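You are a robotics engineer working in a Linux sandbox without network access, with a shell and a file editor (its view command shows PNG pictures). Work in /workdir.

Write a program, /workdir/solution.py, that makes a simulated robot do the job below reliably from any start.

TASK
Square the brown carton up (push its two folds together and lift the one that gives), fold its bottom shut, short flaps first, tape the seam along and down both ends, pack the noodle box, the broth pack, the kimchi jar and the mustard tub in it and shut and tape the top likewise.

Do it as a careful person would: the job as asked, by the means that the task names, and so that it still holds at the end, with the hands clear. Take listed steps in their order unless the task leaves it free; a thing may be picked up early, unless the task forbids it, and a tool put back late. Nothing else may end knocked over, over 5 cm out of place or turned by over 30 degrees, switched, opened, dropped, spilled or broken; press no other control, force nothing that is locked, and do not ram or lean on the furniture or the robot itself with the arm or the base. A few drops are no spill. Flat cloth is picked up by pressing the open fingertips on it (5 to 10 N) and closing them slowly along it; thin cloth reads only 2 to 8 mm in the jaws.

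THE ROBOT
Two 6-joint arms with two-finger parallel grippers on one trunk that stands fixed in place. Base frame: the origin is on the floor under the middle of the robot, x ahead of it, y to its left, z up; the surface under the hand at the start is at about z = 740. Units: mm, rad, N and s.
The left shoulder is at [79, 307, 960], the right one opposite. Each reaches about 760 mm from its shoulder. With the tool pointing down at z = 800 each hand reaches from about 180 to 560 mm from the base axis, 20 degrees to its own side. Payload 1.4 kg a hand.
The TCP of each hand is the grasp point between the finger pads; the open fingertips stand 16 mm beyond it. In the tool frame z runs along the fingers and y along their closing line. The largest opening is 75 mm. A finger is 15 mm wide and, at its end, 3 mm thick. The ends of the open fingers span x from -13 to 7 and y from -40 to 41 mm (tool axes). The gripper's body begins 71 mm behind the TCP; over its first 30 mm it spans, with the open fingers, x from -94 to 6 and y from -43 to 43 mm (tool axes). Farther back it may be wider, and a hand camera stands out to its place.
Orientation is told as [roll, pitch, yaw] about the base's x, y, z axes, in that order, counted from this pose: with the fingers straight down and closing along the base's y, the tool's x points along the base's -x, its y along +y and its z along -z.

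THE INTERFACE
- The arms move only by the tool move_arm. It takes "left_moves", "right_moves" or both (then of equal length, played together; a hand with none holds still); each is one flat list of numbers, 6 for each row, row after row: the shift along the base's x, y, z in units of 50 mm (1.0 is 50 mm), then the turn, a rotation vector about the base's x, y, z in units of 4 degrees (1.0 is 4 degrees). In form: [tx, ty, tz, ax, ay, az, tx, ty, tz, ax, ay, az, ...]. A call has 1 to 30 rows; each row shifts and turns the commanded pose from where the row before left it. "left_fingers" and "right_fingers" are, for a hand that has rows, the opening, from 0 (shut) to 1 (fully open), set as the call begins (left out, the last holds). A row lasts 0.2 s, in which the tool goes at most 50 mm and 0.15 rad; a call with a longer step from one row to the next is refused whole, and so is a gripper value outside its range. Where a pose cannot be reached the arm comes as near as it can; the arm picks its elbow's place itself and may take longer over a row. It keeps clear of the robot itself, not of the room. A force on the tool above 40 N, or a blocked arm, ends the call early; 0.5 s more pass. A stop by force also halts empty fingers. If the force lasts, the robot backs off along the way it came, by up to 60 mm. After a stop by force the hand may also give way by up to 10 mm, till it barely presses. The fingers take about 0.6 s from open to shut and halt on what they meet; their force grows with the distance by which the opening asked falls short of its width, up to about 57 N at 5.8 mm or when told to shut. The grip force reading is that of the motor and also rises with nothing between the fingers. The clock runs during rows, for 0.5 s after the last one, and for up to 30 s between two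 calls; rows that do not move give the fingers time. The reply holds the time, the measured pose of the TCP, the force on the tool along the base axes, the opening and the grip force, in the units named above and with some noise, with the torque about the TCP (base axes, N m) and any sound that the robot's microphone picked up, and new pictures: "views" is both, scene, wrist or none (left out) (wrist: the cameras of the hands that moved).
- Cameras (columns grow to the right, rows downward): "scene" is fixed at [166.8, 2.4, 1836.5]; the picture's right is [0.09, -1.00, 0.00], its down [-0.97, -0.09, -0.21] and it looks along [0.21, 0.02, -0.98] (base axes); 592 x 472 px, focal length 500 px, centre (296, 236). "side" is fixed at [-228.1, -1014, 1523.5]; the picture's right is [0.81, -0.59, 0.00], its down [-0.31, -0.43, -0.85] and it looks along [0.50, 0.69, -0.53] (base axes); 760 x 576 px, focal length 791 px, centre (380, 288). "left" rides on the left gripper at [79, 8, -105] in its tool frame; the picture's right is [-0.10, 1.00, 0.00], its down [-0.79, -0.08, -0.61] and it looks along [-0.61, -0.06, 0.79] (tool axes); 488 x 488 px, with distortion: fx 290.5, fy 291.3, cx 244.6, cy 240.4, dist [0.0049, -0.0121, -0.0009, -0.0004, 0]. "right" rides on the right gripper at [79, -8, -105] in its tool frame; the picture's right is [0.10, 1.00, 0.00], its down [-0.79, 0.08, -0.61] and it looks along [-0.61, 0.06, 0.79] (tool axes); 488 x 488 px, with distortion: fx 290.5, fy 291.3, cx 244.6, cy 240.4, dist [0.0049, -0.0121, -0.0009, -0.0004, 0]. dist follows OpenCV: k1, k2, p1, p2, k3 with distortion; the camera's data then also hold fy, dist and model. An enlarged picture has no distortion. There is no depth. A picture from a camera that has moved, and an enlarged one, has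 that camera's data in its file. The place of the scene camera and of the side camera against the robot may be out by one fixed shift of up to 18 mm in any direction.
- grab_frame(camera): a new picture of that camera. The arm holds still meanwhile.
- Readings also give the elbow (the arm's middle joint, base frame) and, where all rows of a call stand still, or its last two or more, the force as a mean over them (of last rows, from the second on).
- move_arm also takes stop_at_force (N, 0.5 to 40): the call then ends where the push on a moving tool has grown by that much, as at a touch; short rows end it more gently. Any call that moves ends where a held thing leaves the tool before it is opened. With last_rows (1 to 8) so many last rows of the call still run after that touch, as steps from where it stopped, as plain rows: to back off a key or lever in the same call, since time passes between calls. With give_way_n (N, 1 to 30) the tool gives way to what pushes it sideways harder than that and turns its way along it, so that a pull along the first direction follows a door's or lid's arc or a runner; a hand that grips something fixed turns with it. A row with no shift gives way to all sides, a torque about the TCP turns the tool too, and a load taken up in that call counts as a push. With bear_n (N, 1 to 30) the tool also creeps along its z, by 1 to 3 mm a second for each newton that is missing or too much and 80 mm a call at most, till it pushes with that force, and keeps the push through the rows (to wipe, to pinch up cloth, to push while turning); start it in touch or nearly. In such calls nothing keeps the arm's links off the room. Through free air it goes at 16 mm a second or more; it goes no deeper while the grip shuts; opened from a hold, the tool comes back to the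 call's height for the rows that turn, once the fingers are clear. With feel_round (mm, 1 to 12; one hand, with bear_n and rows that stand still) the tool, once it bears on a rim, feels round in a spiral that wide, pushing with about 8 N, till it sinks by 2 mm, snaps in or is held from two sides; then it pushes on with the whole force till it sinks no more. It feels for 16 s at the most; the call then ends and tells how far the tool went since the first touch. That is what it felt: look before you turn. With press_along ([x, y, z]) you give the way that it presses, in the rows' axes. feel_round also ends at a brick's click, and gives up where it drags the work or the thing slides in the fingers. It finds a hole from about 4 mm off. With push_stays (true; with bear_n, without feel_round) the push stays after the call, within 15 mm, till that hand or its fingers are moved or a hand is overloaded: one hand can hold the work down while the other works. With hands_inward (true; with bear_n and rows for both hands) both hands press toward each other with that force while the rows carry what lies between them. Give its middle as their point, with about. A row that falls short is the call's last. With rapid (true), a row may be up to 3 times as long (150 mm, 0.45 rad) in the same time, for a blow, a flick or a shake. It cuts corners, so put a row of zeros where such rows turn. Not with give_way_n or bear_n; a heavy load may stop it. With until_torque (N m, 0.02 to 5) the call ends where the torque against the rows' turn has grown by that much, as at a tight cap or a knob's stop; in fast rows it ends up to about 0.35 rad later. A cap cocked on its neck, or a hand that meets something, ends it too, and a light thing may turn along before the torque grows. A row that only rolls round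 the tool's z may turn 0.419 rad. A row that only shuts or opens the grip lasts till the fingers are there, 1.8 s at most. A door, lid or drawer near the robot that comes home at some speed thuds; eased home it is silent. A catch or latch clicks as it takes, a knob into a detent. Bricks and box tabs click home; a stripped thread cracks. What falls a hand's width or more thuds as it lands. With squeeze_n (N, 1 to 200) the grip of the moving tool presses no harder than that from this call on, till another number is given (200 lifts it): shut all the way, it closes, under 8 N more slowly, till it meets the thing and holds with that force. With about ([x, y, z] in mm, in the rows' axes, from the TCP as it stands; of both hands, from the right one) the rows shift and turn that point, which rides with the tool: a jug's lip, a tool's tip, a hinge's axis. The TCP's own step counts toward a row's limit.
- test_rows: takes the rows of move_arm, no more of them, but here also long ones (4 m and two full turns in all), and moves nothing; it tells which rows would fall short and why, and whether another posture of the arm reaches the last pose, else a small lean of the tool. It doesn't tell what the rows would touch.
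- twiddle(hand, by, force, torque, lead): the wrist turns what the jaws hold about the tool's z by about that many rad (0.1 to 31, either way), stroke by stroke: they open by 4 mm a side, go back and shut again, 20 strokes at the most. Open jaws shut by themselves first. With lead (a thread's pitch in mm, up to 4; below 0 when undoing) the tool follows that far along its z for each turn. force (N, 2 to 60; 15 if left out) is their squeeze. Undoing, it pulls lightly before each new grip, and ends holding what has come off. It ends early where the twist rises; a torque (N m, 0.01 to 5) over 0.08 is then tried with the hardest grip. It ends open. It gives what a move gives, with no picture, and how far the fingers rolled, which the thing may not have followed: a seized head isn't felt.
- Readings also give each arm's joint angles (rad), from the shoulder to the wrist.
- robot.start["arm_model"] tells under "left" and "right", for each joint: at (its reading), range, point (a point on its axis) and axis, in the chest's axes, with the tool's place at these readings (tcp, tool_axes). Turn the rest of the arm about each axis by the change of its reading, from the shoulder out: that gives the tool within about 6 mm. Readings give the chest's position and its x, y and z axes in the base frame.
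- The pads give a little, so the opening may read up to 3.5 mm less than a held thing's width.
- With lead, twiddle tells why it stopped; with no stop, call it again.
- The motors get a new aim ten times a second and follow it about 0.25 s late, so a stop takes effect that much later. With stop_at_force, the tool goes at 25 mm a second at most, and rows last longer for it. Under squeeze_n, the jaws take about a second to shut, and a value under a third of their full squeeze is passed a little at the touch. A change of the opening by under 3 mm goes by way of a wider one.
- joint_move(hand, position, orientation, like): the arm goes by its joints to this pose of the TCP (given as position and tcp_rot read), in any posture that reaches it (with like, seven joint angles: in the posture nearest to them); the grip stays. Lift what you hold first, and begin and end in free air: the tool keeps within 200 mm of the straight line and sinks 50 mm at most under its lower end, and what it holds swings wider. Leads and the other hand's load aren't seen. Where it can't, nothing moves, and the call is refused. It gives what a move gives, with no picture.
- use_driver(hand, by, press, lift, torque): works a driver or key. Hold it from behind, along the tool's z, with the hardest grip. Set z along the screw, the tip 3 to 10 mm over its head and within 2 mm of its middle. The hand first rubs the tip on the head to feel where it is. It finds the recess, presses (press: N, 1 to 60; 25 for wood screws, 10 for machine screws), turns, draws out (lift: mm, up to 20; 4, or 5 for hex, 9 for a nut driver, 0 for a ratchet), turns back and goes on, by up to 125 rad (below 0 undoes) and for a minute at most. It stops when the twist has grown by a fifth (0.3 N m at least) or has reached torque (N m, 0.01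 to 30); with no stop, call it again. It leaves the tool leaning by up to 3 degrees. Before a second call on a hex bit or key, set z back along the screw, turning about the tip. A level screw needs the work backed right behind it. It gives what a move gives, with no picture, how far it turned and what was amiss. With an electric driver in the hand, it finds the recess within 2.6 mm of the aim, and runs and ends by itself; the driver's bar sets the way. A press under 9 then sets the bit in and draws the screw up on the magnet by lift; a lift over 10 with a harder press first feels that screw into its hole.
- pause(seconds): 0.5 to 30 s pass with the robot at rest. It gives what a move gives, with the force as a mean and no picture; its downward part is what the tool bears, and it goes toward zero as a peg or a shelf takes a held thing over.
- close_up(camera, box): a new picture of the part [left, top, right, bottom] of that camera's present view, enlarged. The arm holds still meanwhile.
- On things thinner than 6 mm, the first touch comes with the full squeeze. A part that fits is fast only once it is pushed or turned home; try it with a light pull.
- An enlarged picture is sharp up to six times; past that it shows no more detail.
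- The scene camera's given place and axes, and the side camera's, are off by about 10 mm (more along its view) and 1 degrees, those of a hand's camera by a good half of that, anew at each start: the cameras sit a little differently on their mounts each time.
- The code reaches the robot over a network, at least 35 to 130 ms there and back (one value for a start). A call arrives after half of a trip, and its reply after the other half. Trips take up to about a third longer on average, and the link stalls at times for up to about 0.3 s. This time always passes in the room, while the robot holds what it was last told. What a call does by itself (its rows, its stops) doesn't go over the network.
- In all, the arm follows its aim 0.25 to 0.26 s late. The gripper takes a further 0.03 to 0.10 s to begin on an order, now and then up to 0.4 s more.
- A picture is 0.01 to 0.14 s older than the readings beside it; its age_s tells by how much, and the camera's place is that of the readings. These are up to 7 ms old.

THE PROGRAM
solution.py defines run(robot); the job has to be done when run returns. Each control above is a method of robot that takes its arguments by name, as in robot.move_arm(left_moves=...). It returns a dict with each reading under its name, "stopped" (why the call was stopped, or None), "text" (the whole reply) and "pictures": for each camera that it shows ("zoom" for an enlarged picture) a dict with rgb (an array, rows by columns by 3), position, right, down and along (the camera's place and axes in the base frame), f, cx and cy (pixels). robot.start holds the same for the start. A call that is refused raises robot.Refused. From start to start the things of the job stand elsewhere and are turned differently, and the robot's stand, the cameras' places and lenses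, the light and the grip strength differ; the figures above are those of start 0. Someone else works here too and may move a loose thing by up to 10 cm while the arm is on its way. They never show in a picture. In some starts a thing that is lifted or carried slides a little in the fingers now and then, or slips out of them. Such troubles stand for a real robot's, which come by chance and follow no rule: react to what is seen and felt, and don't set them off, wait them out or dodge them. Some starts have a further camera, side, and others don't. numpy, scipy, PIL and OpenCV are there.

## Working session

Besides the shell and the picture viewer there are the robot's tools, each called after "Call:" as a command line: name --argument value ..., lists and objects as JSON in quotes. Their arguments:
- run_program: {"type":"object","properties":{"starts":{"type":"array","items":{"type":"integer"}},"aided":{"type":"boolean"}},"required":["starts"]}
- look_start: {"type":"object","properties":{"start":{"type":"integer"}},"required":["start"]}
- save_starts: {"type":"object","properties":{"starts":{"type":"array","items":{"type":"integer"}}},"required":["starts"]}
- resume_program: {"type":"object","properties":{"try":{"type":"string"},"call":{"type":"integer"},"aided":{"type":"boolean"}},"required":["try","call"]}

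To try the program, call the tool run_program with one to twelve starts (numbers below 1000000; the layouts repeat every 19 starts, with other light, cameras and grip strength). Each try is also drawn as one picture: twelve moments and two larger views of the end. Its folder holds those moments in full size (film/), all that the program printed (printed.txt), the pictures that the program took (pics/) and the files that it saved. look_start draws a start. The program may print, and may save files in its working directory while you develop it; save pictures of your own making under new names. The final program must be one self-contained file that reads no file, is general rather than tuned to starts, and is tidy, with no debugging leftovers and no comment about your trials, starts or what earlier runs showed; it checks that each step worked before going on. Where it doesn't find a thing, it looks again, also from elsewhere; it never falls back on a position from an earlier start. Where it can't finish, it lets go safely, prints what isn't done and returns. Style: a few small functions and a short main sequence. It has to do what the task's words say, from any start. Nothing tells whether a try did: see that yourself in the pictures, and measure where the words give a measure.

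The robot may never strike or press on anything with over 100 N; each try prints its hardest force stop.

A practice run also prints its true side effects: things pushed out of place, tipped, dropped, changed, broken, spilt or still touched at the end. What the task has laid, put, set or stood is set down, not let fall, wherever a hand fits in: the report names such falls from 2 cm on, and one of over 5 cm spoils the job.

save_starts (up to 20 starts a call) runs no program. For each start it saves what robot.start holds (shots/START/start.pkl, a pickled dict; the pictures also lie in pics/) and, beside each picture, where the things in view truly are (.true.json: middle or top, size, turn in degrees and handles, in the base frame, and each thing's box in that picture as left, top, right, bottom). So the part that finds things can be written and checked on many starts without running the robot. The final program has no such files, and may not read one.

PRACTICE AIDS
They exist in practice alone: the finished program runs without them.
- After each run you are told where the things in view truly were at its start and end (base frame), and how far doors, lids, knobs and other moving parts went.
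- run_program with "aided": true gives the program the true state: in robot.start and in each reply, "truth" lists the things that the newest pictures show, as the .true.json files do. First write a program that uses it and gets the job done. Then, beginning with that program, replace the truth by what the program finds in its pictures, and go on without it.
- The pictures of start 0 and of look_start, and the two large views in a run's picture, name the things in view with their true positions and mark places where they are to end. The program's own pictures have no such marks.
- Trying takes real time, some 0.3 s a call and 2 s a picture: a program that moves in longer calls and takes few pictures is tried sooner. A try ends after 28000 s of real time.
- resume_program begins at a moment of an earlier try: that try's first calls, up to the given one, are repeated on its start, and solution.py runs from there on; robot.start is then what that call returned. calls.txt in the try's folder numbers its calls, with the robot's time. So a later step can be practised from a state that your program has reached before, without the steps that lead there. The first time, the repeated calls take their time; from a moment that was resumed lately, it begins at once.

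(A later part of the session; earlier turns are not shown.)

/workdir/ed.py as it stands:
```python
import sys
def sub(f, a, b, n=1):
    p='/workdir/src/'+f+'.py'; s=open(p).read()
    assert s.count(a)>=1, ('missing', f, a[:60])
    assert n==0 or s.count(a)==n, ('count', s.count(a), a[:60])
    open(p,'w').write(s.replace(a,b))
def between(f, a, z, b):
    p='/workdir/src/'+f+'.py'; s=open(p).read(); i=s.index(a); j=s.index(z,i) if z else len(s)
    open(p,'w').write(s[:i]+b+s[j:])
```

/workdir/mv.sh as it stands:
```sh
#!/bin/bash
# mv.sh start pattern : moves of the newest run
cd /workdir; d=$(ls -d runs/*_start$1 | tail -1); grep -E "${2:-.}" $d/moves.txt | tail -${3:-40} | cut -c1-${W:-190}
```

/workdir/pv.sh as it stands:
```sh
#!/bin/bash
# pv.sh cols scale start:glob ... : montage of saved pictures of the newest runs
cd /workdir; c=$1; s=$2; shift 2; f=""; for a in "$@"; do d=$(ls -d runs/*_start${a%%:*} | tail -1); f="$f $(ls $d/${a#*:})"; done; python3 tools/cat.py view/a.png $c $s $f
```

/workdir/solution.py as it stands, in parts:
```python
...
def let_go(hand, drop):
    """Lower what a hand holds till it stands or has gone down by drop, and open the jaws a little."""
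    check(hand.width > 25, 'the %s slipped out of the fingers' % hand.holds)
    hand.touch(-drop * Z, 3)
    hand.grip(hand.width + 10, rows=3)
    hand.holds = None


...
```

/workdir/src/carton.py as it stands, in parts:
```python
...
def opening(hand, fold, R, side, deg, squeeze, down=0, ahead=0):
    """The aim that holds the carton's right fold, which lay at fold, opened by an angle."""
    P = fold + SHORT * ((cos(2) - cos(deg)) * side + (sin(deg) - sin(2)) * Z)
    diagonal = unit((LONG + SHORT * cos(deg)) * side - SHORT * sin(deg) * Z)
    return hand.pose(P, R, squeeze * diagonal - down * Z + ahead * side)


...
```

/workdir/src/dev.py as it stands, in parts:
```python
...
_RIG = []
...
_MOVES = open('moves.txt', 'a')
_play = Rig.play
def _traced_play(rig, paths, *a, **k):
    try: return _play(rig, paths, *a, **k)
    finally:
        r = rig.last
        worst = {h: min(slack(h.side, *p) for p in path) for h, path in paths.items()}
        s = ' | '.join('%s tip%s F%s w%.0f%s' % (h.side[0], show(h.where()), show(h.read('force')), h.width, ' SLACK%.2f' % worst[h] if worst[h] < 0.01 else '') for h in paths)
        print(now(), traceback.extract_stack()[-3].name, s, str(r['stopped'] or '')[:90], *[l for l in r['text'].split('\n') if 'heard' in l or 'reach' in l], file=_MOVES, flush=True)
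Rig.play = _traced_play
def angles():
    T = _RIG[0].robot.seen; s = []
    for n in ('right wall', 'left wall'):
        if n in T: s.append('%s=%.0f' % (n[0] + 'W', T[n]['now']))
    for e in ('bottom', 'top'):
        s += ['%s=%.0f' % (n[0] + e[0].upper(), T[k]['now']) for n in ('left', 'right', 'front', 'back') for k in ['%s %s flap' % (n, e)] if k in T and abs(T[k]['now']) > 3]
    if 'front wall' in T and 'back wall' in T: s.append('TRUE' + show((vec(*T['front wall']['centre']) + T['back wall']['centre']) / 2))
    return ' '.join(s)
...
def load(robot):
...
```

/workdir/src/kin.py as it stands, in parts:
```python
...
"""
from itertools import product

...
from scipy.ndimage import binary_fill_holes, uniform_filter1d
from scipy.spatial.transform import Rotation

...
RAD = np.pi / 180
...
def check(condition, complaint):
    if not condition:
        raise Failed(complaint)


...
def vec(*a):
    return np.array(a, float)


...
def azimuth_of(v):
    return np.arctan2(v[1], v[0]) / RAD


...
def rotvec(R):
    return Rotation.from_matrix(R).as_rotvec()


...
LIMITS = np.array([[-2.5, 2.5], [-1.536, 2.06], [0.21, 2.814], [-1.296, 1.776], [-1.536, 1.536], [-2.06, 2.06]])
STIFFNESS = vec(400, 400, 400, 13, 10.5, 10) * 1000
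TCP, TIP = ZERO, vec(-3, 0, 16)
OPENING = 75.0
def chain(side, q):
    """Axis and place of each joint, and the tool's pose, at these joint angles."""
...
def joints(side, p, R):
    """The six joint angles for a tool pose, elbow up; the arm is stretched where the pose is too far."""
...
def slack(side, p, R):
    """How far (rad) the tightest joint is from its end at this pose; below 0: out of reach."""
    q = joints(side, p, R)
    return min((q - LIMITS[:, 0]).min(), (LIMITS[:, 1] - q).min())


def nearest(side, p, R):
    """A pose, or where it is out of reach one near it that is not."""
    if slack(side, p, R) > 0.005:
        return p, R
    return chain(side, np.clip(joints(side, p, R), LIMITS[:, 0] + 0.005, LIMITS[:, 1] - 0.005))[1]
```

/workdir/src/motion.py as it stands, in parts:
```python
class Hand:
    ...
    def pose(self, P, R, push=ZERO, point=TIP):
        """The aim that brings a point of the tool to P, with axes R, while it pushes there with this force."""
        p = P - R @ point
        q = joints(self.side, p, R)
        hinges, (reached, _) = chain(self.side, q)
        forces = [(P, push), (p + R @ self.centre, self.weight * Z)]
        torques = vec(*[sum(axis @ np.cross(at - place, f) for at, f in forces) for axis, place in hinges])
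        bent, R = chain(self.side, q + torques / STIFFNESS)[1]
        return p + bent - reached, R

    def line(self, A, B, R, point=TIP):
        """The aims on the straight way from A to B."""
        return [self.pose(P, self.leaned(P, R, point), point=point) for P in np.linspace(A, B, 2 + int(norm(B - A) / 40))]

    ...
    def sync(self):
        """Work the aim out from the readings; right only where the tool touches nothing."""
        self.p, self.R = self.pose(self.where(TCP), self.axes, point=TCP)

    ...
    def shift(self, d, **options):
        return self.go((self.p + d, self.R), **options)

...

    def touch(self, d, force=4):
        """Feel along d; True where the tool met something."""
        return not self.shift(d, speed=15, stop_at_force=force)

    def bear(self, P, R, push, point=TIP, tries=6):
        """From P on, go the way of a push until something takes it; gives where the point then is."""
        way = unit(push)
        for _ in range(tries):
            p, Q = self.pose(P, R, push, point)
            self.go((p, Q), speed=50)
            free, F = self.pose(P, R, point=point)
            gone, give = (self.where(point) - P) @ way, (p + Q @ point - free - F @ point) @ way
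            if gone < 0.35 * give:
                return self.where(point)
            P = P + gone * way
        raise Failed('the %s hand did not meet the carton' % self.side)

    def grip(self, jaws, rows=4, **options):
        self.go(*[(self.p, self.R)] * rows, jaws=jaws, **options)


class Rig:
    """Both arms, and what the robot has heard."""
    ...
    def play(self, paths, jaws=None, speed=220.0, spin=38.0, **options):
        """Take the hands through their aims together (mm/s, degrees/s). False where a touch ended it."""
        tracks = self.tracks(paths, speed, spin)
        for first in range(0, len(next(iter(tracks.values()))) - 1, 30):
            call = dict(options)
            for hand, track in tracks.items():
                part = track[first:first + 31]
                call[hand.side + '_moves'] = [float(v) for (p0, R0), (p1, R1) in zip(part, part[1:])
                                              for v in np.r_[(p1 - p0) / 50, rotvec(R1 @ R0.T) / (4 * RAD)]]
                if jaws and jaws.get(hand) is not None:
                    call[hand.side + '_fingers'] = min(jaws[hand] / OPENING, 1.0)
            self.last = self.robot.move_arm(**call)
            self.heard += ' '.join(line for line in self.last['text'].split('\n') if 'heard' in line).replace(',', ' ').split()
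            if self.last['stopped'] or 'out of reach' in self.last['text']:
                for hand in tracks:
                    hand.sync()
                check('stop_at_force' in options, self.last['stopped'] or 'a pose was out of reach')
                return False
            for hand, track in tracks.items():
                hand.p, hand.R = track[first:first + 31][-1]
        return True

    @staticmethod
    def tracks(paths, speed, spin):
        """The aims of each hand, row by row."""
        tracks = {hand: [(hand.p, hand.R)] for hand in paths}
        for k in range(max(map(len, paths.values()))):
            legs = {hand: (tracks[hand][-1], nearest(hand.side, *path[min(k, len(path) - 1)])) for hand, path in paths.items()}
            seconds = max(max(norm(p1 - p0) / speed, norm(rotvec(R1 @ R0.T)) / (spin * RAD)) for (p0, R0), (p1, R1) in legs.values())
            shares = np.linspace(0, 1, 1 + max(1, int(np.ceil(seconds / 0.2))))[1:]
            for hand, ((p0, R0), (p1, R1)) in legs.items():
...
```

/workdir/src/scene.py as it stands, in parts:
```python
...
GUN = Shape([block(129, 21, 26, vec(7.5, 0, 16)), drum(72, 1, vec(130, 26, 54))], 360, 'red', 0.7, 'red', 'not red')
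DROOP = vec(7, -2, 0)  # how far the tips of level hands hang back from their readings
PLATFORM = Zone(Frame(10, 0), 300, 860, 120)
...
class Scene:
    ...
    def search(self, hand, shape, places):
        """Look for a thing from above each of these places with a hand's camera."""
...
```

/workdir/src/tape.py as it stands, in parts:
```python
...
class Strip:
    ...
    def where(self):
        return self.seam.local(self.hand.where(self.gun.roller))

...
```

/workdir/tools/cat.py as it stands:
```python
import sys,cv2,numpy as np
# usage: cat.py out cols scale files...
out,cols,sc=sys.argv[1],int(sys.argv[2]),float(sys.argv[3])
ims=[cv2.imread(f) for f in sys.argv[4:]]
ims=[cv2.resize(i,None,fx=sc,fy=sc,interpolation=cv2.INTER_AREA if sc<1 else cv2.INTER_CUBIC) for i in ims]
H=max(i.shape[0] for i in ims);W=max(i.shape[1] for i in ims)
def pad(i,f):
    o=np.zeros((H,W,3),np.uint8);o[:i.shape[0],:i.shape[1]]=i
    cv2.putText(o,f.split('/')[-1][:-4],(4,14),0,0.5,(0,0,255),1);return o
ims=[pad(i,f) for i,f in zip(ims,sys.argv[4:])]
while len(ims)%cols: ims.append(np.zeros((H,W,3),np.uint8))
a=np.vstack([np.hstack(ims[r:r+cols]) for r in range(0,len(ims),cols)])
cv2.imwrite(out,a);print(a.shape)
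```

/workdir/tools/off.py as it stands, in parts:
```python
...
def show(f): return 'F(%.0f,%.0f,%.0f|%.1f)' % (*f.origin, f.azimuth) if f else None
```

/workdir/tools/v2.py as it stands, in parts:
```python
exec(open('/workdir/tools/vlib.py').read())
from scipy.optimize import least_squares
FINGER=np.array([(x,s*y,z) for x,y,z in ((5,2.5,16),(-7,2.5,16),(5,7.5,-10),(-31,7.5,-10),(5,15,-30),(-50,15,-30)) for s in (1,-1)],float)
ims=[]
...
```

```bash
cd /workdir && for s in 20 31; do grep -v wrist runs/067_start$s/log.txt | grep -E "#" | tail -6 | cut -c1-130; ./mv.sh $s . 7 | cut -c1-170; done; ./pv.sh 4 0.45 20:*fail* 31:*fail* 31:s*box* 21:*fail* 22:*fail* 36:*fail*
```

```text
110#57 drag F(372,-156,740|107) F(400,-125,740|90) -> None 
114#59 find_carton F(400,-125,740|90) -> F(393,-129,740|90) sup0.99 rW=2
171#82 find_carton F(394,-139,740|90) -> F(298,-91,740|5) sup0.75 rW=2
171#82 square_up F(342,-450,740|-7) -> None 
173#83 ======== SAVED step 1
187#88 stand_up  FAILED Failed a pose was out of reach
167#80 shift r tip[ 393 -278  957] F[ 0  0 -0] w0  heard: thud
171#81 look l tip[ 200  485 1031] F[ 0 -1 -2] w4 | r tip[ 182 -532 1008] F[0 0 0] w0 
179#84 stand_up l tip[352  24 943] F[0 0 2] w74 
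180#85 stand_up l tip[383 -19 913] F[-2  1 -1] w74 
184#86 stand_up l tip[ 248 -109  971] F[-0  1 -0] w0 
186#87 stand_up l tip[ 339 -177 1066] F[-2  1 -1] w0 
187#88 stand_up l tip[ 377 -177 1039] F[-1  0 -0] w0  left hand out of reach, approached as far as the arm can: row 5 (row 5: the arm can't take that pose from this postu
120#59 find_carton F(430,-216,740|90) -> F(440,-217,740|87) sup0.99 rW=2
179#82 find_carton F(445,-133,740|87) -> F(444,-127,740|84) sup0.62 rW=92
179#82 square_up F(419,-541,740|-1) -> None 
180#83 ======== SAVED step 1
205#93 find_carton F(430,-147,740|90) FAILED Failed the carton is not in the shape it should have
205#93 stand_up  FAILED Failed the carton is not in the shape it should have
189#85 stand_up l tip[358 -82 892] F[0 1 1] w75 
191#86 stand_up l tip[387 -99 957] F[ 0 -1  2] w5 
193#87 stand_up l tip[ 355 -113 1039] F[-1  1 -2] w3 
197#88 stand_up l tip[ 521 -129  956] F[ 1  7 27] w3 SLACK-0.21 
199#89 grip l tip[ 494 -114  934] F[-2  4 26] w38 SLACK0.01 
200#90 shift l tip[488 -59 923] F[ 3  4 24] w38 SLACK-0.21 
205#91 look l tip[142 555 977] F[1 0 1] w38 
(957, 1600, 3)
```

View /workdir/view/a.png

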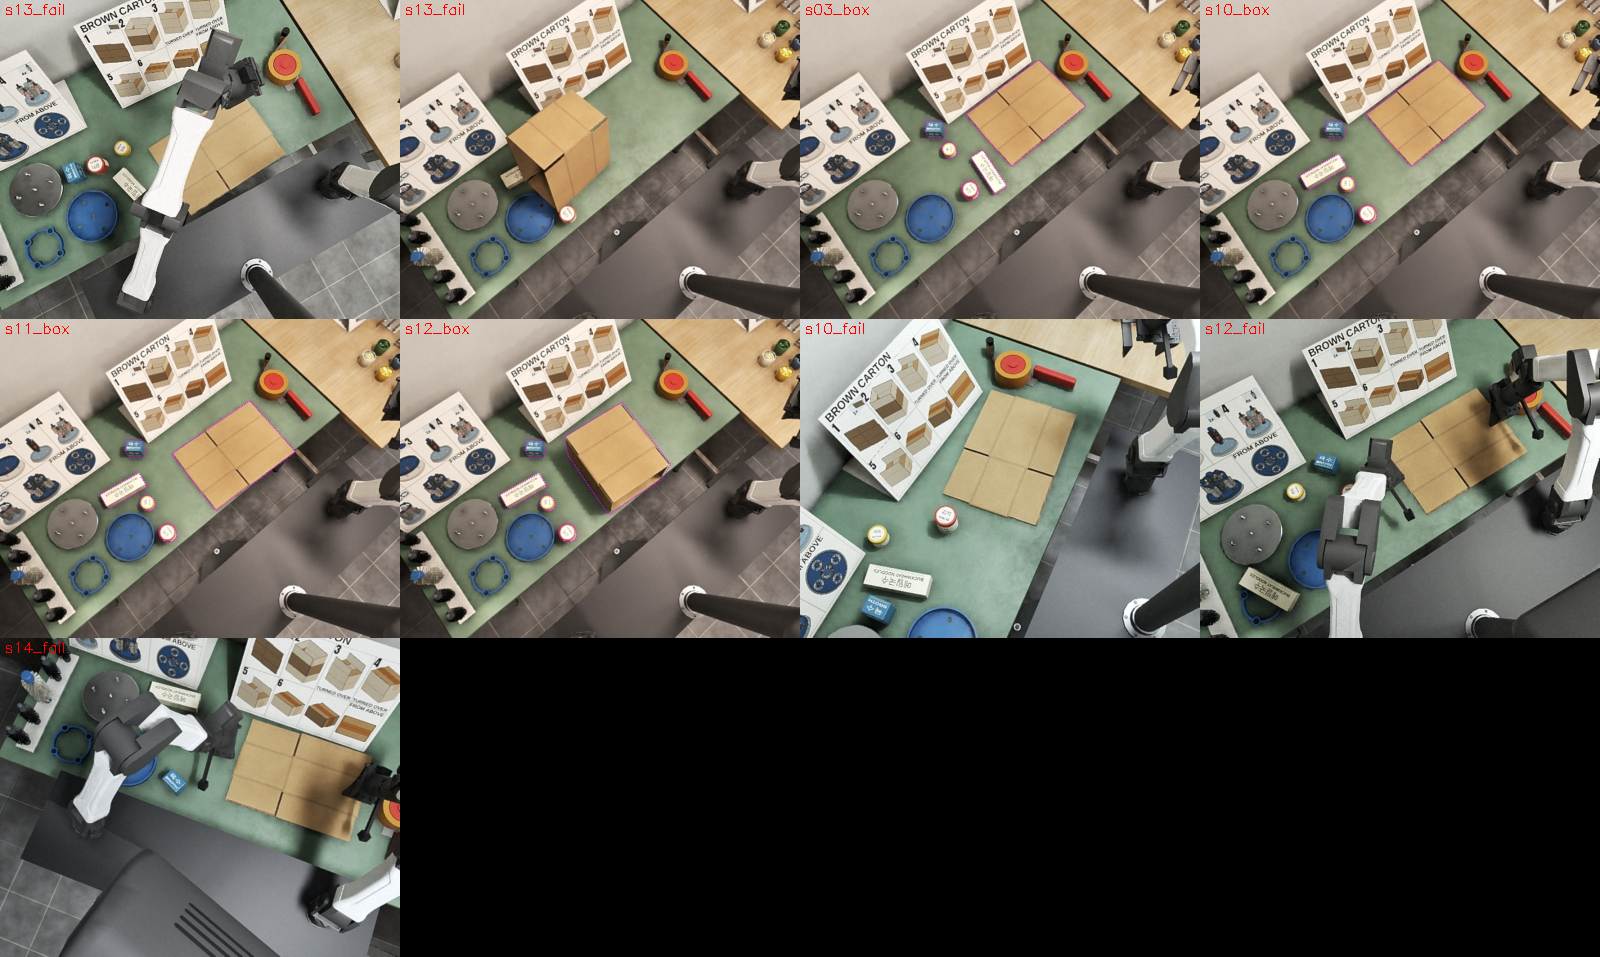

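```bash
cd /workdir
for s in 24 28 19 23; do echo "-- $s"; grep -E "find_carton" runs/067_start$s/log.txt | sed -n '/rW=8/,$p' | head -3 | cut -c1-130; grep -E "fold_(long|short)" runs/067_start$s/moves.txt | head -7 | tail -5 | cut -c1-170; done; ./mv.sh 20 "square_up|pry" 7 | cut -c1-120; ./mv.sh 23 "square_up|pry" 7 | cut -c1-120;  ./pv.sh 3 0.55 24:s0[89]*box* 24:s10*box* 28:s1[123]*box*; ls runs/067_start24/*box* runs/067_start28/*box* | xargs -n1 basename | tr '\n' ' '
```

```text
-- 24
178#79 find_carton F(400,-160,740|90) -> F(400,-156,740|95) sup0.66 rW=84
208#86 find_carton F(400,-156,740|95) -> F(397,-156,740|97) sup0.78 rW=88 rB=88
230#93 find_carton F(397,-156,740|97) -> F(432,-156,740|99) sup0.81 rW=87 rB=89
202#84 fold_short_flaps l tip[ 383    4 1044] F[ 2 -0  1] w48 | r tip[ 473 -338 1044] F[ 2 -1  0] w50 SLACK-0.27 
214#87 fold_long_flaps l tip[485   4 998] F[-1  0 -1] w0 | r tip[ 286 -170 1048] F[-0 -1 -2] w75 
216#88 fold_long_flaps l tip[ 498 -144  983] F[-2  1  0] w0 | r tip[ 291 -171  983] F[0 2 1] w75 
219#89 fold_long_flaps l tip[ 464 -156  949] F[ 7  4 13] w0 | r tip[ 344 -167  916] F[-7 -1  6] w75 
226#91 fold_long_flaps l tip[ 459  -50 1029] F[ 1 -1  1] w0 | r tip[ 322 -164 1059] F[-0 -1 -1] w75 
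-- 28
183#81 find_carton F(400,-170,740|90) -> F(395,-157,740|91) sup0.76 rW=83
212#88 find_carton F(395,-157,740|91) -> F(379,-163,740|98) sup0.77 rW=88 rB=83
234#95 find_carton F(379,-163,740|98) -> F(339,-170,740|98) sup0.75 rW=87 rB=87 fB=48
206#86 fold_short_flaps l tip[ 394    1 1043] F[ 0 -0  0] w49 | r tip[ 434 -334 1046] F[-1  1 -2] w49 SLACK-0.18 
217#89 fold_long_flaps l tip[469  -2 996] F[-1  1 -0] w0 | r tip[ 267 -178 1052] F[-1 -0 -2] w75 
219#90 fold_long_flaps l tip[ 483 -154  985] F[-1  1  0] w0 | r tip[ 273 -180  984] F[1 1 0] w75 
223#91 fold_long_flaps l tip[ 423 -160  933] F[4 0 7] w0 | r tip[ 340 -167  931] F[-2 -0  2] w75 
229#93 fold_long_flaps l tip[ 441  -57 1028] F[ 2 -1  1] w0 | r tip[ 302 -174 1063] F[ 0  1 -2] w75 
-- 19
181#80 find_carton F(400,-170,740|90) -> F(405,-159,740|90) sup0.60 rW=86
211#87 find_carton F(405,-159,740|90) -> F(405,-166,740|90) sup0.74 rW=87 rB=96
234#94 find_carton F(405,-166,740|90) -> F(397,-163,740|90) sup0.53 rW=88 rB=88 fB=51
205#85 fold_short_flaps l tip[ 403    3 1044] F[ 0 -0  1] w49 | r tip[ 446 -336 1044] F[-2  1 -1] w48 SLACK-0.18 
217#88 fold_long_flaps l tip[511 -16 997] F[-2  0 -1] w0 | r tip[ 296 -166 1046] F[-0  2  1] w75 
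218#89 fold_long_flaps l tip[ 490 -153  911] F[-4  1  1] w0 SLACK-0.21 | r tip[ 297 -166  983] F[0 1 0] w75 
223#90 fold_long_flaps l tip[ 435 -164  935] F[-2  2  7] w0 | r tip[ 380 -166  940] F[-0  1  8] w75 
230#92 fold_long_flaps l tip[ 479  -65 1027] F[0 0 1] w0 | r tip[ 329 -166 1060] F[ 0 -0 -1] w75 
-- 23
184#80 find_carton F(400,-170,740|90) -> F(401,-164,740|92) sup0.60 rW=82
215#87 find_carton F(401,-164,740|92) -> F(406,-163,740|100) sup0.81 rW=87 rB=88
237#94 find_carton F(406,-163,740|100) -> F(405,-161,740|99) sup0.79 rW=90 rB=88 fB=49
208#85 fold_short_flaps l tip[ 394   -2 1044] F[ 1 -1  0] w48 | r tip[ 454 -344 1046] F[ 0 -1  0] w48 SLACK-0.22 
220#88 fold_long_flaps l tip[487   5 998] F[0 0 0] w0 | r tip[ 297 -182 1048] F[-1  0  0] w75 
222#89 fold_long_flaps l tip[ 507 -145  986] F[-2  2 -1] w0 | r tip[ 303 -182  984] F[0 0 0] w75 
225#90 fold_long_flaps l tip[ 432 -156  932] F[-0  0  6] w0 | r tip[ 377 -169  937] F[-1  0  5] w75 
232#92 fold_long_flaps l tip[ 463  -53 1028] F[ 3 -0  0] w0 | r tip[ 332 -176 1062] F[-1  0 -1] w75 
120#61 square_up l tip[392  70 763] F[0 0 0] w4 | r tip[ 396 -329  765] F[0 0 1] w0 
135#69 pry r tip[ 393 -291  759] F[ -0 -18   1] w0 
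138#70 pry r tip[ 389 -279  806] F[ -1 -18   1] w0 
142#71 square_up r tip[ 407 -253  879] F[  0 -23   7] w0 
146#74 square_up r tip[ 409 -305  885] F[  2 -21   7] w0 
153#77 square_up r tip[ 375 -188  809] F[ -1 -19  -4] w0 
166#79 square_up r tip[ 395 -250  897] F[ 1  0 -0] w0 
105#48 square_up l tip[392 -45 766] F[1 0 1] w4 | r tip[ 405 -445  765] F[-0  0  1] w0 
121#56 pry r tip[ 404 -411  759] F[ -0 -18   1] w0 
124#57 pry r tip[ 399 -396  808] F[  2 -19   5] w0 
128#58 square_up r tip[ 397 -315  891] F[-1 -3  1] w0 
131#61 square_up r tip[ 394 -276  896] F[ 1 -3  9] w0 
138#64 square_up r tip[ 404 -145  848] F[-5 -9 30] w0 
152#66 square_up r tip[ 401 -277  899] F[-0  0 -0] w0 
(778, 1464, 3)
s03_box.jpg s08_box.jpg s09_box.jpg s10_box.jpg s11_box.jpg s12_box.jpg s13_box.jpg s14_box.jpg s03_box.jpg s08_box.jpg s09_box.jpg s10_box.jpg s11_box.jpg s12_box.jpg s13_box.jpg s14_box.jpg 
```

View /workdir/view/a.png

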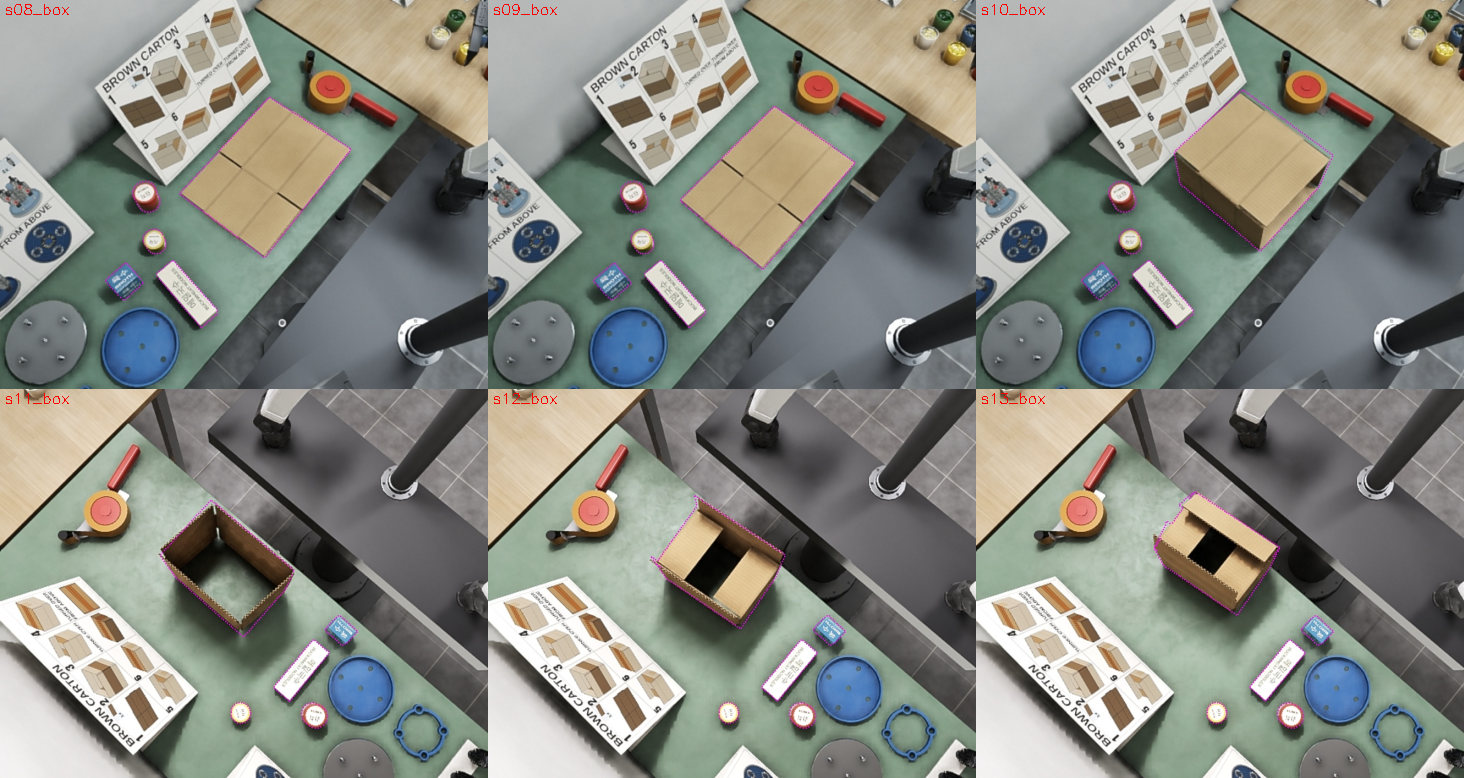

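```bash
cd /workdir
W=420 ./mv.sh 28 . 2;  W=420 ./mv.sh 24 . 1; grep -E "line_up|first_end|along_top|bear|last_end" runs/067_start19/log.txt | cut -c1-130; ./mv.sh 19 . 12 | cut -c1-150; grep -E "line_up|first_end|along_top|bear|last_end|cut" runs/067_start23/log.txt | head -12| cut -c1-130; grep -h SLACK runs/067_start23/moves.txt | sed 's/ F\[[^]]*\]//g' | cut -c1-110
```

```text
286#126 grip r tip[ 427 -541  752] F[-0 -0  3] w22 
294#128 take r tip[ 331 -371 1147] F[-0  0 -4] w22 SLACK-0.10  right hand out of reach, approached as far as the arm can: row 7 (row 7: joint 4 at its end (1 is at the shoulder); short by 7.0 mm and 0.087 rad)
309#134 bear r tip[ 301 -166 1100] F[-2 -2 -4] w22  right hand out of reach, approached as far as the arm can: row 1 (row 1: the arm would meet the other arm; short by 5.0 mm and 0.0 rad)
313#134 bear r [ 286 -227  909] R [2 2 0] [172  35  66] 6 -> [ 299 -208  909] 
319#139 bear r [ 376 -306  909] R [2 2 0] [172  35  66] 6 -> [ 389 -286  909] 
320#140 line_up  -> None F(406,-166,927|139)
323#142 bear r [ 508 -255  875] R [-2  2  0] [172  35  66] 6 -> [ 510 -253  876] 
328#148 up_first_end  -> 3 F(415,-174,927|139)
332#150 bear r [ 495 -244  942] R [ 0  0 -3] [172  35  66] 6 -> [ 500 -240  949] 
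336#154 along_top -106 -73 -> 1 F(415,-174,927|139)
349#164 along_top -57 55 -> 6 F(415,-174,927|139)
357#169 along_top 68 106 -> 0 F(415,-174,927|139)
362#172 bear r [325 -97 900] R [ 1 -1  0] [172  35  66] 4 -> [ 328 -103  900] 
368#179 down_last_end  -> 0 F(415,-174,921|139)
    check(strip.down_last_end() >= 2, 'the tape did not stick to the last end')
356#168 roll r tip[ 288  -41 1113] F[ 2 -0  2] w22 
357#169 roll r tip[ 271  -29 1094] F[ 0 -1 -5] w22 
360#170 go r tip[ 230    9 1041] F[-0  1 -3] w22  heard: snap
361#171 bear r tip[ 249  -11 1043] F[-1  1 -3] w22 
362#172 bear r tip[ 252  -12 1042] F[-2  2 -4] w22 
363#173 roll r tip[ 253  -12 1047] F[-3  3 -5] w22 
364#174 roll r tip[ 257  -14 1049] F[-4  3 -4] w22 
364#175 roll r tip[ 260  -14 1042] F[-5  4 -3] w22 
365#176 roll r tip[ 259  -15 1034] F[-5  5 -3] w22 
366#177 roll r tip[ 260  -14 1025] F[-5  5 -2] w22 
367#178 roll r tip[ 260  -14 1017] F[-5  5 -3] w22 
368#179 roll r tip[ 259  -15 1009] F[-5  5 -2] w22 
317#134 bear r [ 288 -232  909] R [2 2 0] [172  35  66] 6 -> [ 301 -216  913] 
323#139 bear r [ 382 -307  909] R [2 2 0] [172  35  66] 6 -> [ 394 -286  911] 
324#140 line_up  -> None F(405,-166,927|143)
328#142 bear r [ 512 -248  875] R [-2  2  0] [172  35  66] 6 -> [ 501 -241  874] 
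333#148 up_first_end  -> 3 F(404,-166,927|143)
337#150 bear r [ 488 -229  942] R [ 0  0 -3] [172  35  66] 6 -> [ 486 -230  944] 
341#154 along_top -106 -73 -> 1 F(404,-166,927|143)
355#164 along_top -57 55 -> 7 F(404,-166,927|143)
362#169 along_top 68 106 -> 3 F(404,-166,927|143)
366#171 bear r [308 -91 908] R [ 1 -1  0] [172  35  66] 4 -> [303 -84 906] 
373#178 down_last_end  -> 3 F(404,-166,930|143)
378#182 cut  -> True F(404,-166,930|143)
192#82 fold_short_flaps l tip[ 394    9 1022] w48 | r tip[ 436 -353 1017] w48 SLACK-0.15 
197#83 fold_short_flaps l tip[399 -94 885] w48 | r tip[ 405 -235  886] w48 SLACK0.01 
208#85 fold_short_flaps l tip[ 394   -2 1044] w48 | r tip[ 454 -344 1046] w48 SLACK-0.22 
251#101 swivel l tip[ 272  -68 1015] w0 | r tip[ 556 -278 1018] w0 SLACK-0.15 
301#127 take r tip[ 335 -342 1227] w22 SLACK-0.23 
389#186 put_down r tip[ 338 -332 1226] w22 SLACK-0.20 
418#197 swivel l tip[ 272  -73 1019] w0 | r tip[ 559 -277  981] w0 SLACK-0.23 
538#251 shift r tip[ 481 -142 1018] w70 SLACK-0.19 
539#252 back_off r tip[ 481 -142 1018] w70 SLACK0.01 
732#332 fold_short_flaps l tip[417   3 947] w49 | r tip[ 419 -345  946] w49 SLACK-0.07 
748#335 fold_short_flaps l tip[416  -9 970] w49 | r tip[ 422 -333  971] w49 SLACK-0.02 
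822#364 take r tip[ 314 -321 1216] w22 SLACK-0.08 
910#422 put_down r tip[ 312 -313 1212] w22 SLACK-0.03 
```

```bash
cd /workdir && python3 - <<'E'
from ed import *
sub('kin', "from scipy.spatial", "from scipy.optimize import least_squares\nfrom scipy.spatial")
between('kin', "def nearest(side, p, R):", None, '''def posture(side, P, R, point=TIP, bend=np.zeros(6), margin=0.05):
    """Joint angles that bring a point of the tool to P and leave room for a bend, with axes as near to R as they can be."""
    low, high = LIMITS[:, 0] + margin - np.minimum(bend, 0), LIMITS[:, 1] - margin - np.maximum(bend, 0)
    q = joints(side, P - R @ point, R)

    def miss(q):
        p, Q = chain(side, q)[1]
        return np.r_[p + Q @ point - P, 30 * rotvec(Q @ R.T)]

    return q if np.all((low <= q) & (q <= high)) else least_squares(miss, np.clip(q, low, high), bounds=(low, high), ftol=1e-3).x


def nearest(side, p, R):
    """A pose, or where it is out of reach one near it that is not."""
    return (p, R) if slack(side, p, R) > 0.02 else chain(side, posture(side, p + R @ TIP, R, margin=0.02))[1]
''')
between('motion', "        p = P - R @ point\n        q = joints", "    def line(", '''        bend = np.zeros(6)
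        for _ in range(2):
            q = posture(self.side, P, R, point, bend)
            hinges, (p, Q) = chain(self.side, q)
            forces = [(P, push), (p + Q @ self.centre, self.weight * Z)]
            bend = vec(*[sum(axis @ np.cross(at - place, f) for at, f in forces) for axis, place in hinges]) / STIFFNESS
        return chain(self.side, q + bend)[1]

''')
between('motion', "    def touch(self, d, force=4):", "    def bear(", '''    def touch(self, d, force):
        """Feel along d; True where the tool seemed to meet something."""
        return not self.shift(d, speed=15, stop_at_force=force)

    def lower(self, drop, force, **options):
        """Creep down by about drop at most, till the tool presses with a force; gives where its tip then is."""
        self.grip(None, min(30, 4 + int(drop / 3.2)), bear_n=force, press_along=[0, 0, -1], **options)
        self.sync()
        return self.where()

''')
between('motion', "        tracks = self.tracks(paths, speed, spin)", "    @staticmethod", '''        tracks, first = self.tracks(paths, speed, spin), 0
        while first < len(next(iter(tracks.values()))) - 1:
            call = dict(options)
            for hand, track in tracks.items():
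                part = track[first:first + 31]
                call[hand.side + '_moves'] = [float(v) for (p0, R0), (p1, R1) in zip(part, part[1:])
                                              for v in np.r_[(p1 - p0) / 50, rotvec(R1 @ R0.T) / (4 * RAD)]]
                if jaws and jaws.get(hand) is not None:
                    call[hand.side + '_fingers'] = min(jaws[hand] / OPENING, 1.0)
            self.last = self.robot.move_arm(**call)
            self.heard += ' '.join(line for line in self.last['text'].split('\\n') if 'heard' in line).replace(',', ' ').split()
            short = re.search(r'out of reach.*?row (\\d+).*?short by ([\\d.]+) mm', self.last['text'])
            if self.last['stopped'] or short and float(short[2]) > 20:
                for hand in tracks:
                    hand.sync()
                check('stop_at_force' in options, self.last['stopped'] or 'a pose was out of reach')
                return False
            first += int(short[1]) if short else len(part) - 1
            for hand, track in tracks.items():
                hand.p, hand.R = track[first]
        return True

''')
sub('kin', "from itertools", "import re\nfrom itertools")
sub('scene', "DROOP = vec(7, -2, 0)", "DROOP = vec(9, -8, 0)")
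# dev: box truth in the move log
sub('dev', "if 'heard' in l or 'reach' in l], file=_MOVES", "if 'heard' in l or 'reach' in l], boxtruth(), file=_MOVES")
sub('dev', "str(r['stopped'] or '')[:90]", "str(r['stopped'] or '').replace('the force on the tool changed by as much as was asked', 'TOUCH')[:45 if 'asked' in str(r['stopped']) else 130]")
sub('dev', "_play = Rig.play", '''_BOX = [None]
def boxtruth():
    T = _RIG[0].robot.seen
    for a, b in (('front wall', 'back wall'), ('left wall', 'right wall')):
        if a in T and b in T:
            c = (vec(*T[a]['centre']) + T[b]['centre']) / 2; d = vec(*T[b]['centre']) - T[a]['centre']
            v = np.r_[c, (azimuth_of(d) + (90 if a[0] == 'f' else 0)) % 180]
            break
    else:
        t = T.get('inside top') or T.get('brown carton')
        if not t: return ''
        v = np.r_[t['centre'], t['yaw'] % 180]
    s = 'BOX' + show(v) + ' ' + ' '.join(x for x in angles().split('TRUE')[0].split() if not x.endswith('=90'))
    if s == _BOX[0]: return ''
    _BOX[0] = s
    return s
_play = Rig.play''')
E
grep -h "out of reach" runs/0*/calls.txt runs/0*/moves.txt runs/0*/log.txt 2>/dev/null | grep -o "out of reach.*" | sort | uniq | awk 'NR%5==1' | head -8 | cut -c1-260; python3 - <<'E'
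import json
t=json.load(open('/workdir/shots/6/pics/'+[f for f in __import__('os').listdir('/workdir/shots/6/pics') if 'scene.true' in f][0])) if __import__('os').path.isdir('/workdir/shots/6/pics') else None
print(str(t)[:700])
E
```

```text
out of reach
out of reach, approached as far as the arm can: row 2 (row 2: the arm would meet the robot's body; short by 4.0 mm and 0.0 rad)
out of reach, approached as far as the arm can: row 5 (row 5: the arm can't take that pose from this posture; short by 8.0 mm and 0.017 rad)
{'time_s': 0.0, 'things': [{'name': 'brown carton', 'centre': [396.0, -35.0, 742.0], 'size': [220.0, 111.0, 4.0], 'yaw': -90.0, 'tilt': 0, 'foot_top_z': [740.0, 743.0]}, {'name': 'noodle box', 'centre': [411.0, 259.0, 757.0], 'size': [150.0, 48.0, 34.0], 'yaw': -8.0, 'tilt': 0, 'foot_top_z': [740.0, 774.0], 'box': [384, 284, 451, 365]}, {'name': 'brown carton inside', 'top': [346.0, -35.0, 818.0], 'size': [208.0, 138.0], 'yaw': -90.0}, {'name': 'broth pack', 'centre': [429.0, 158.0, 772.0], 'size': [56.0, 40.0, 64.0], 'yaw': -113.0, 'tilt': 0, 'foot_top_z': [740.0, 804.0], 'box': [346, 284, 385, 326]}, {'name': 'kimchi jar', 'centre': [604.0, 205.0, 770.0], 'size': [54.0, 54.0, 60.0], 'yaw':
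```

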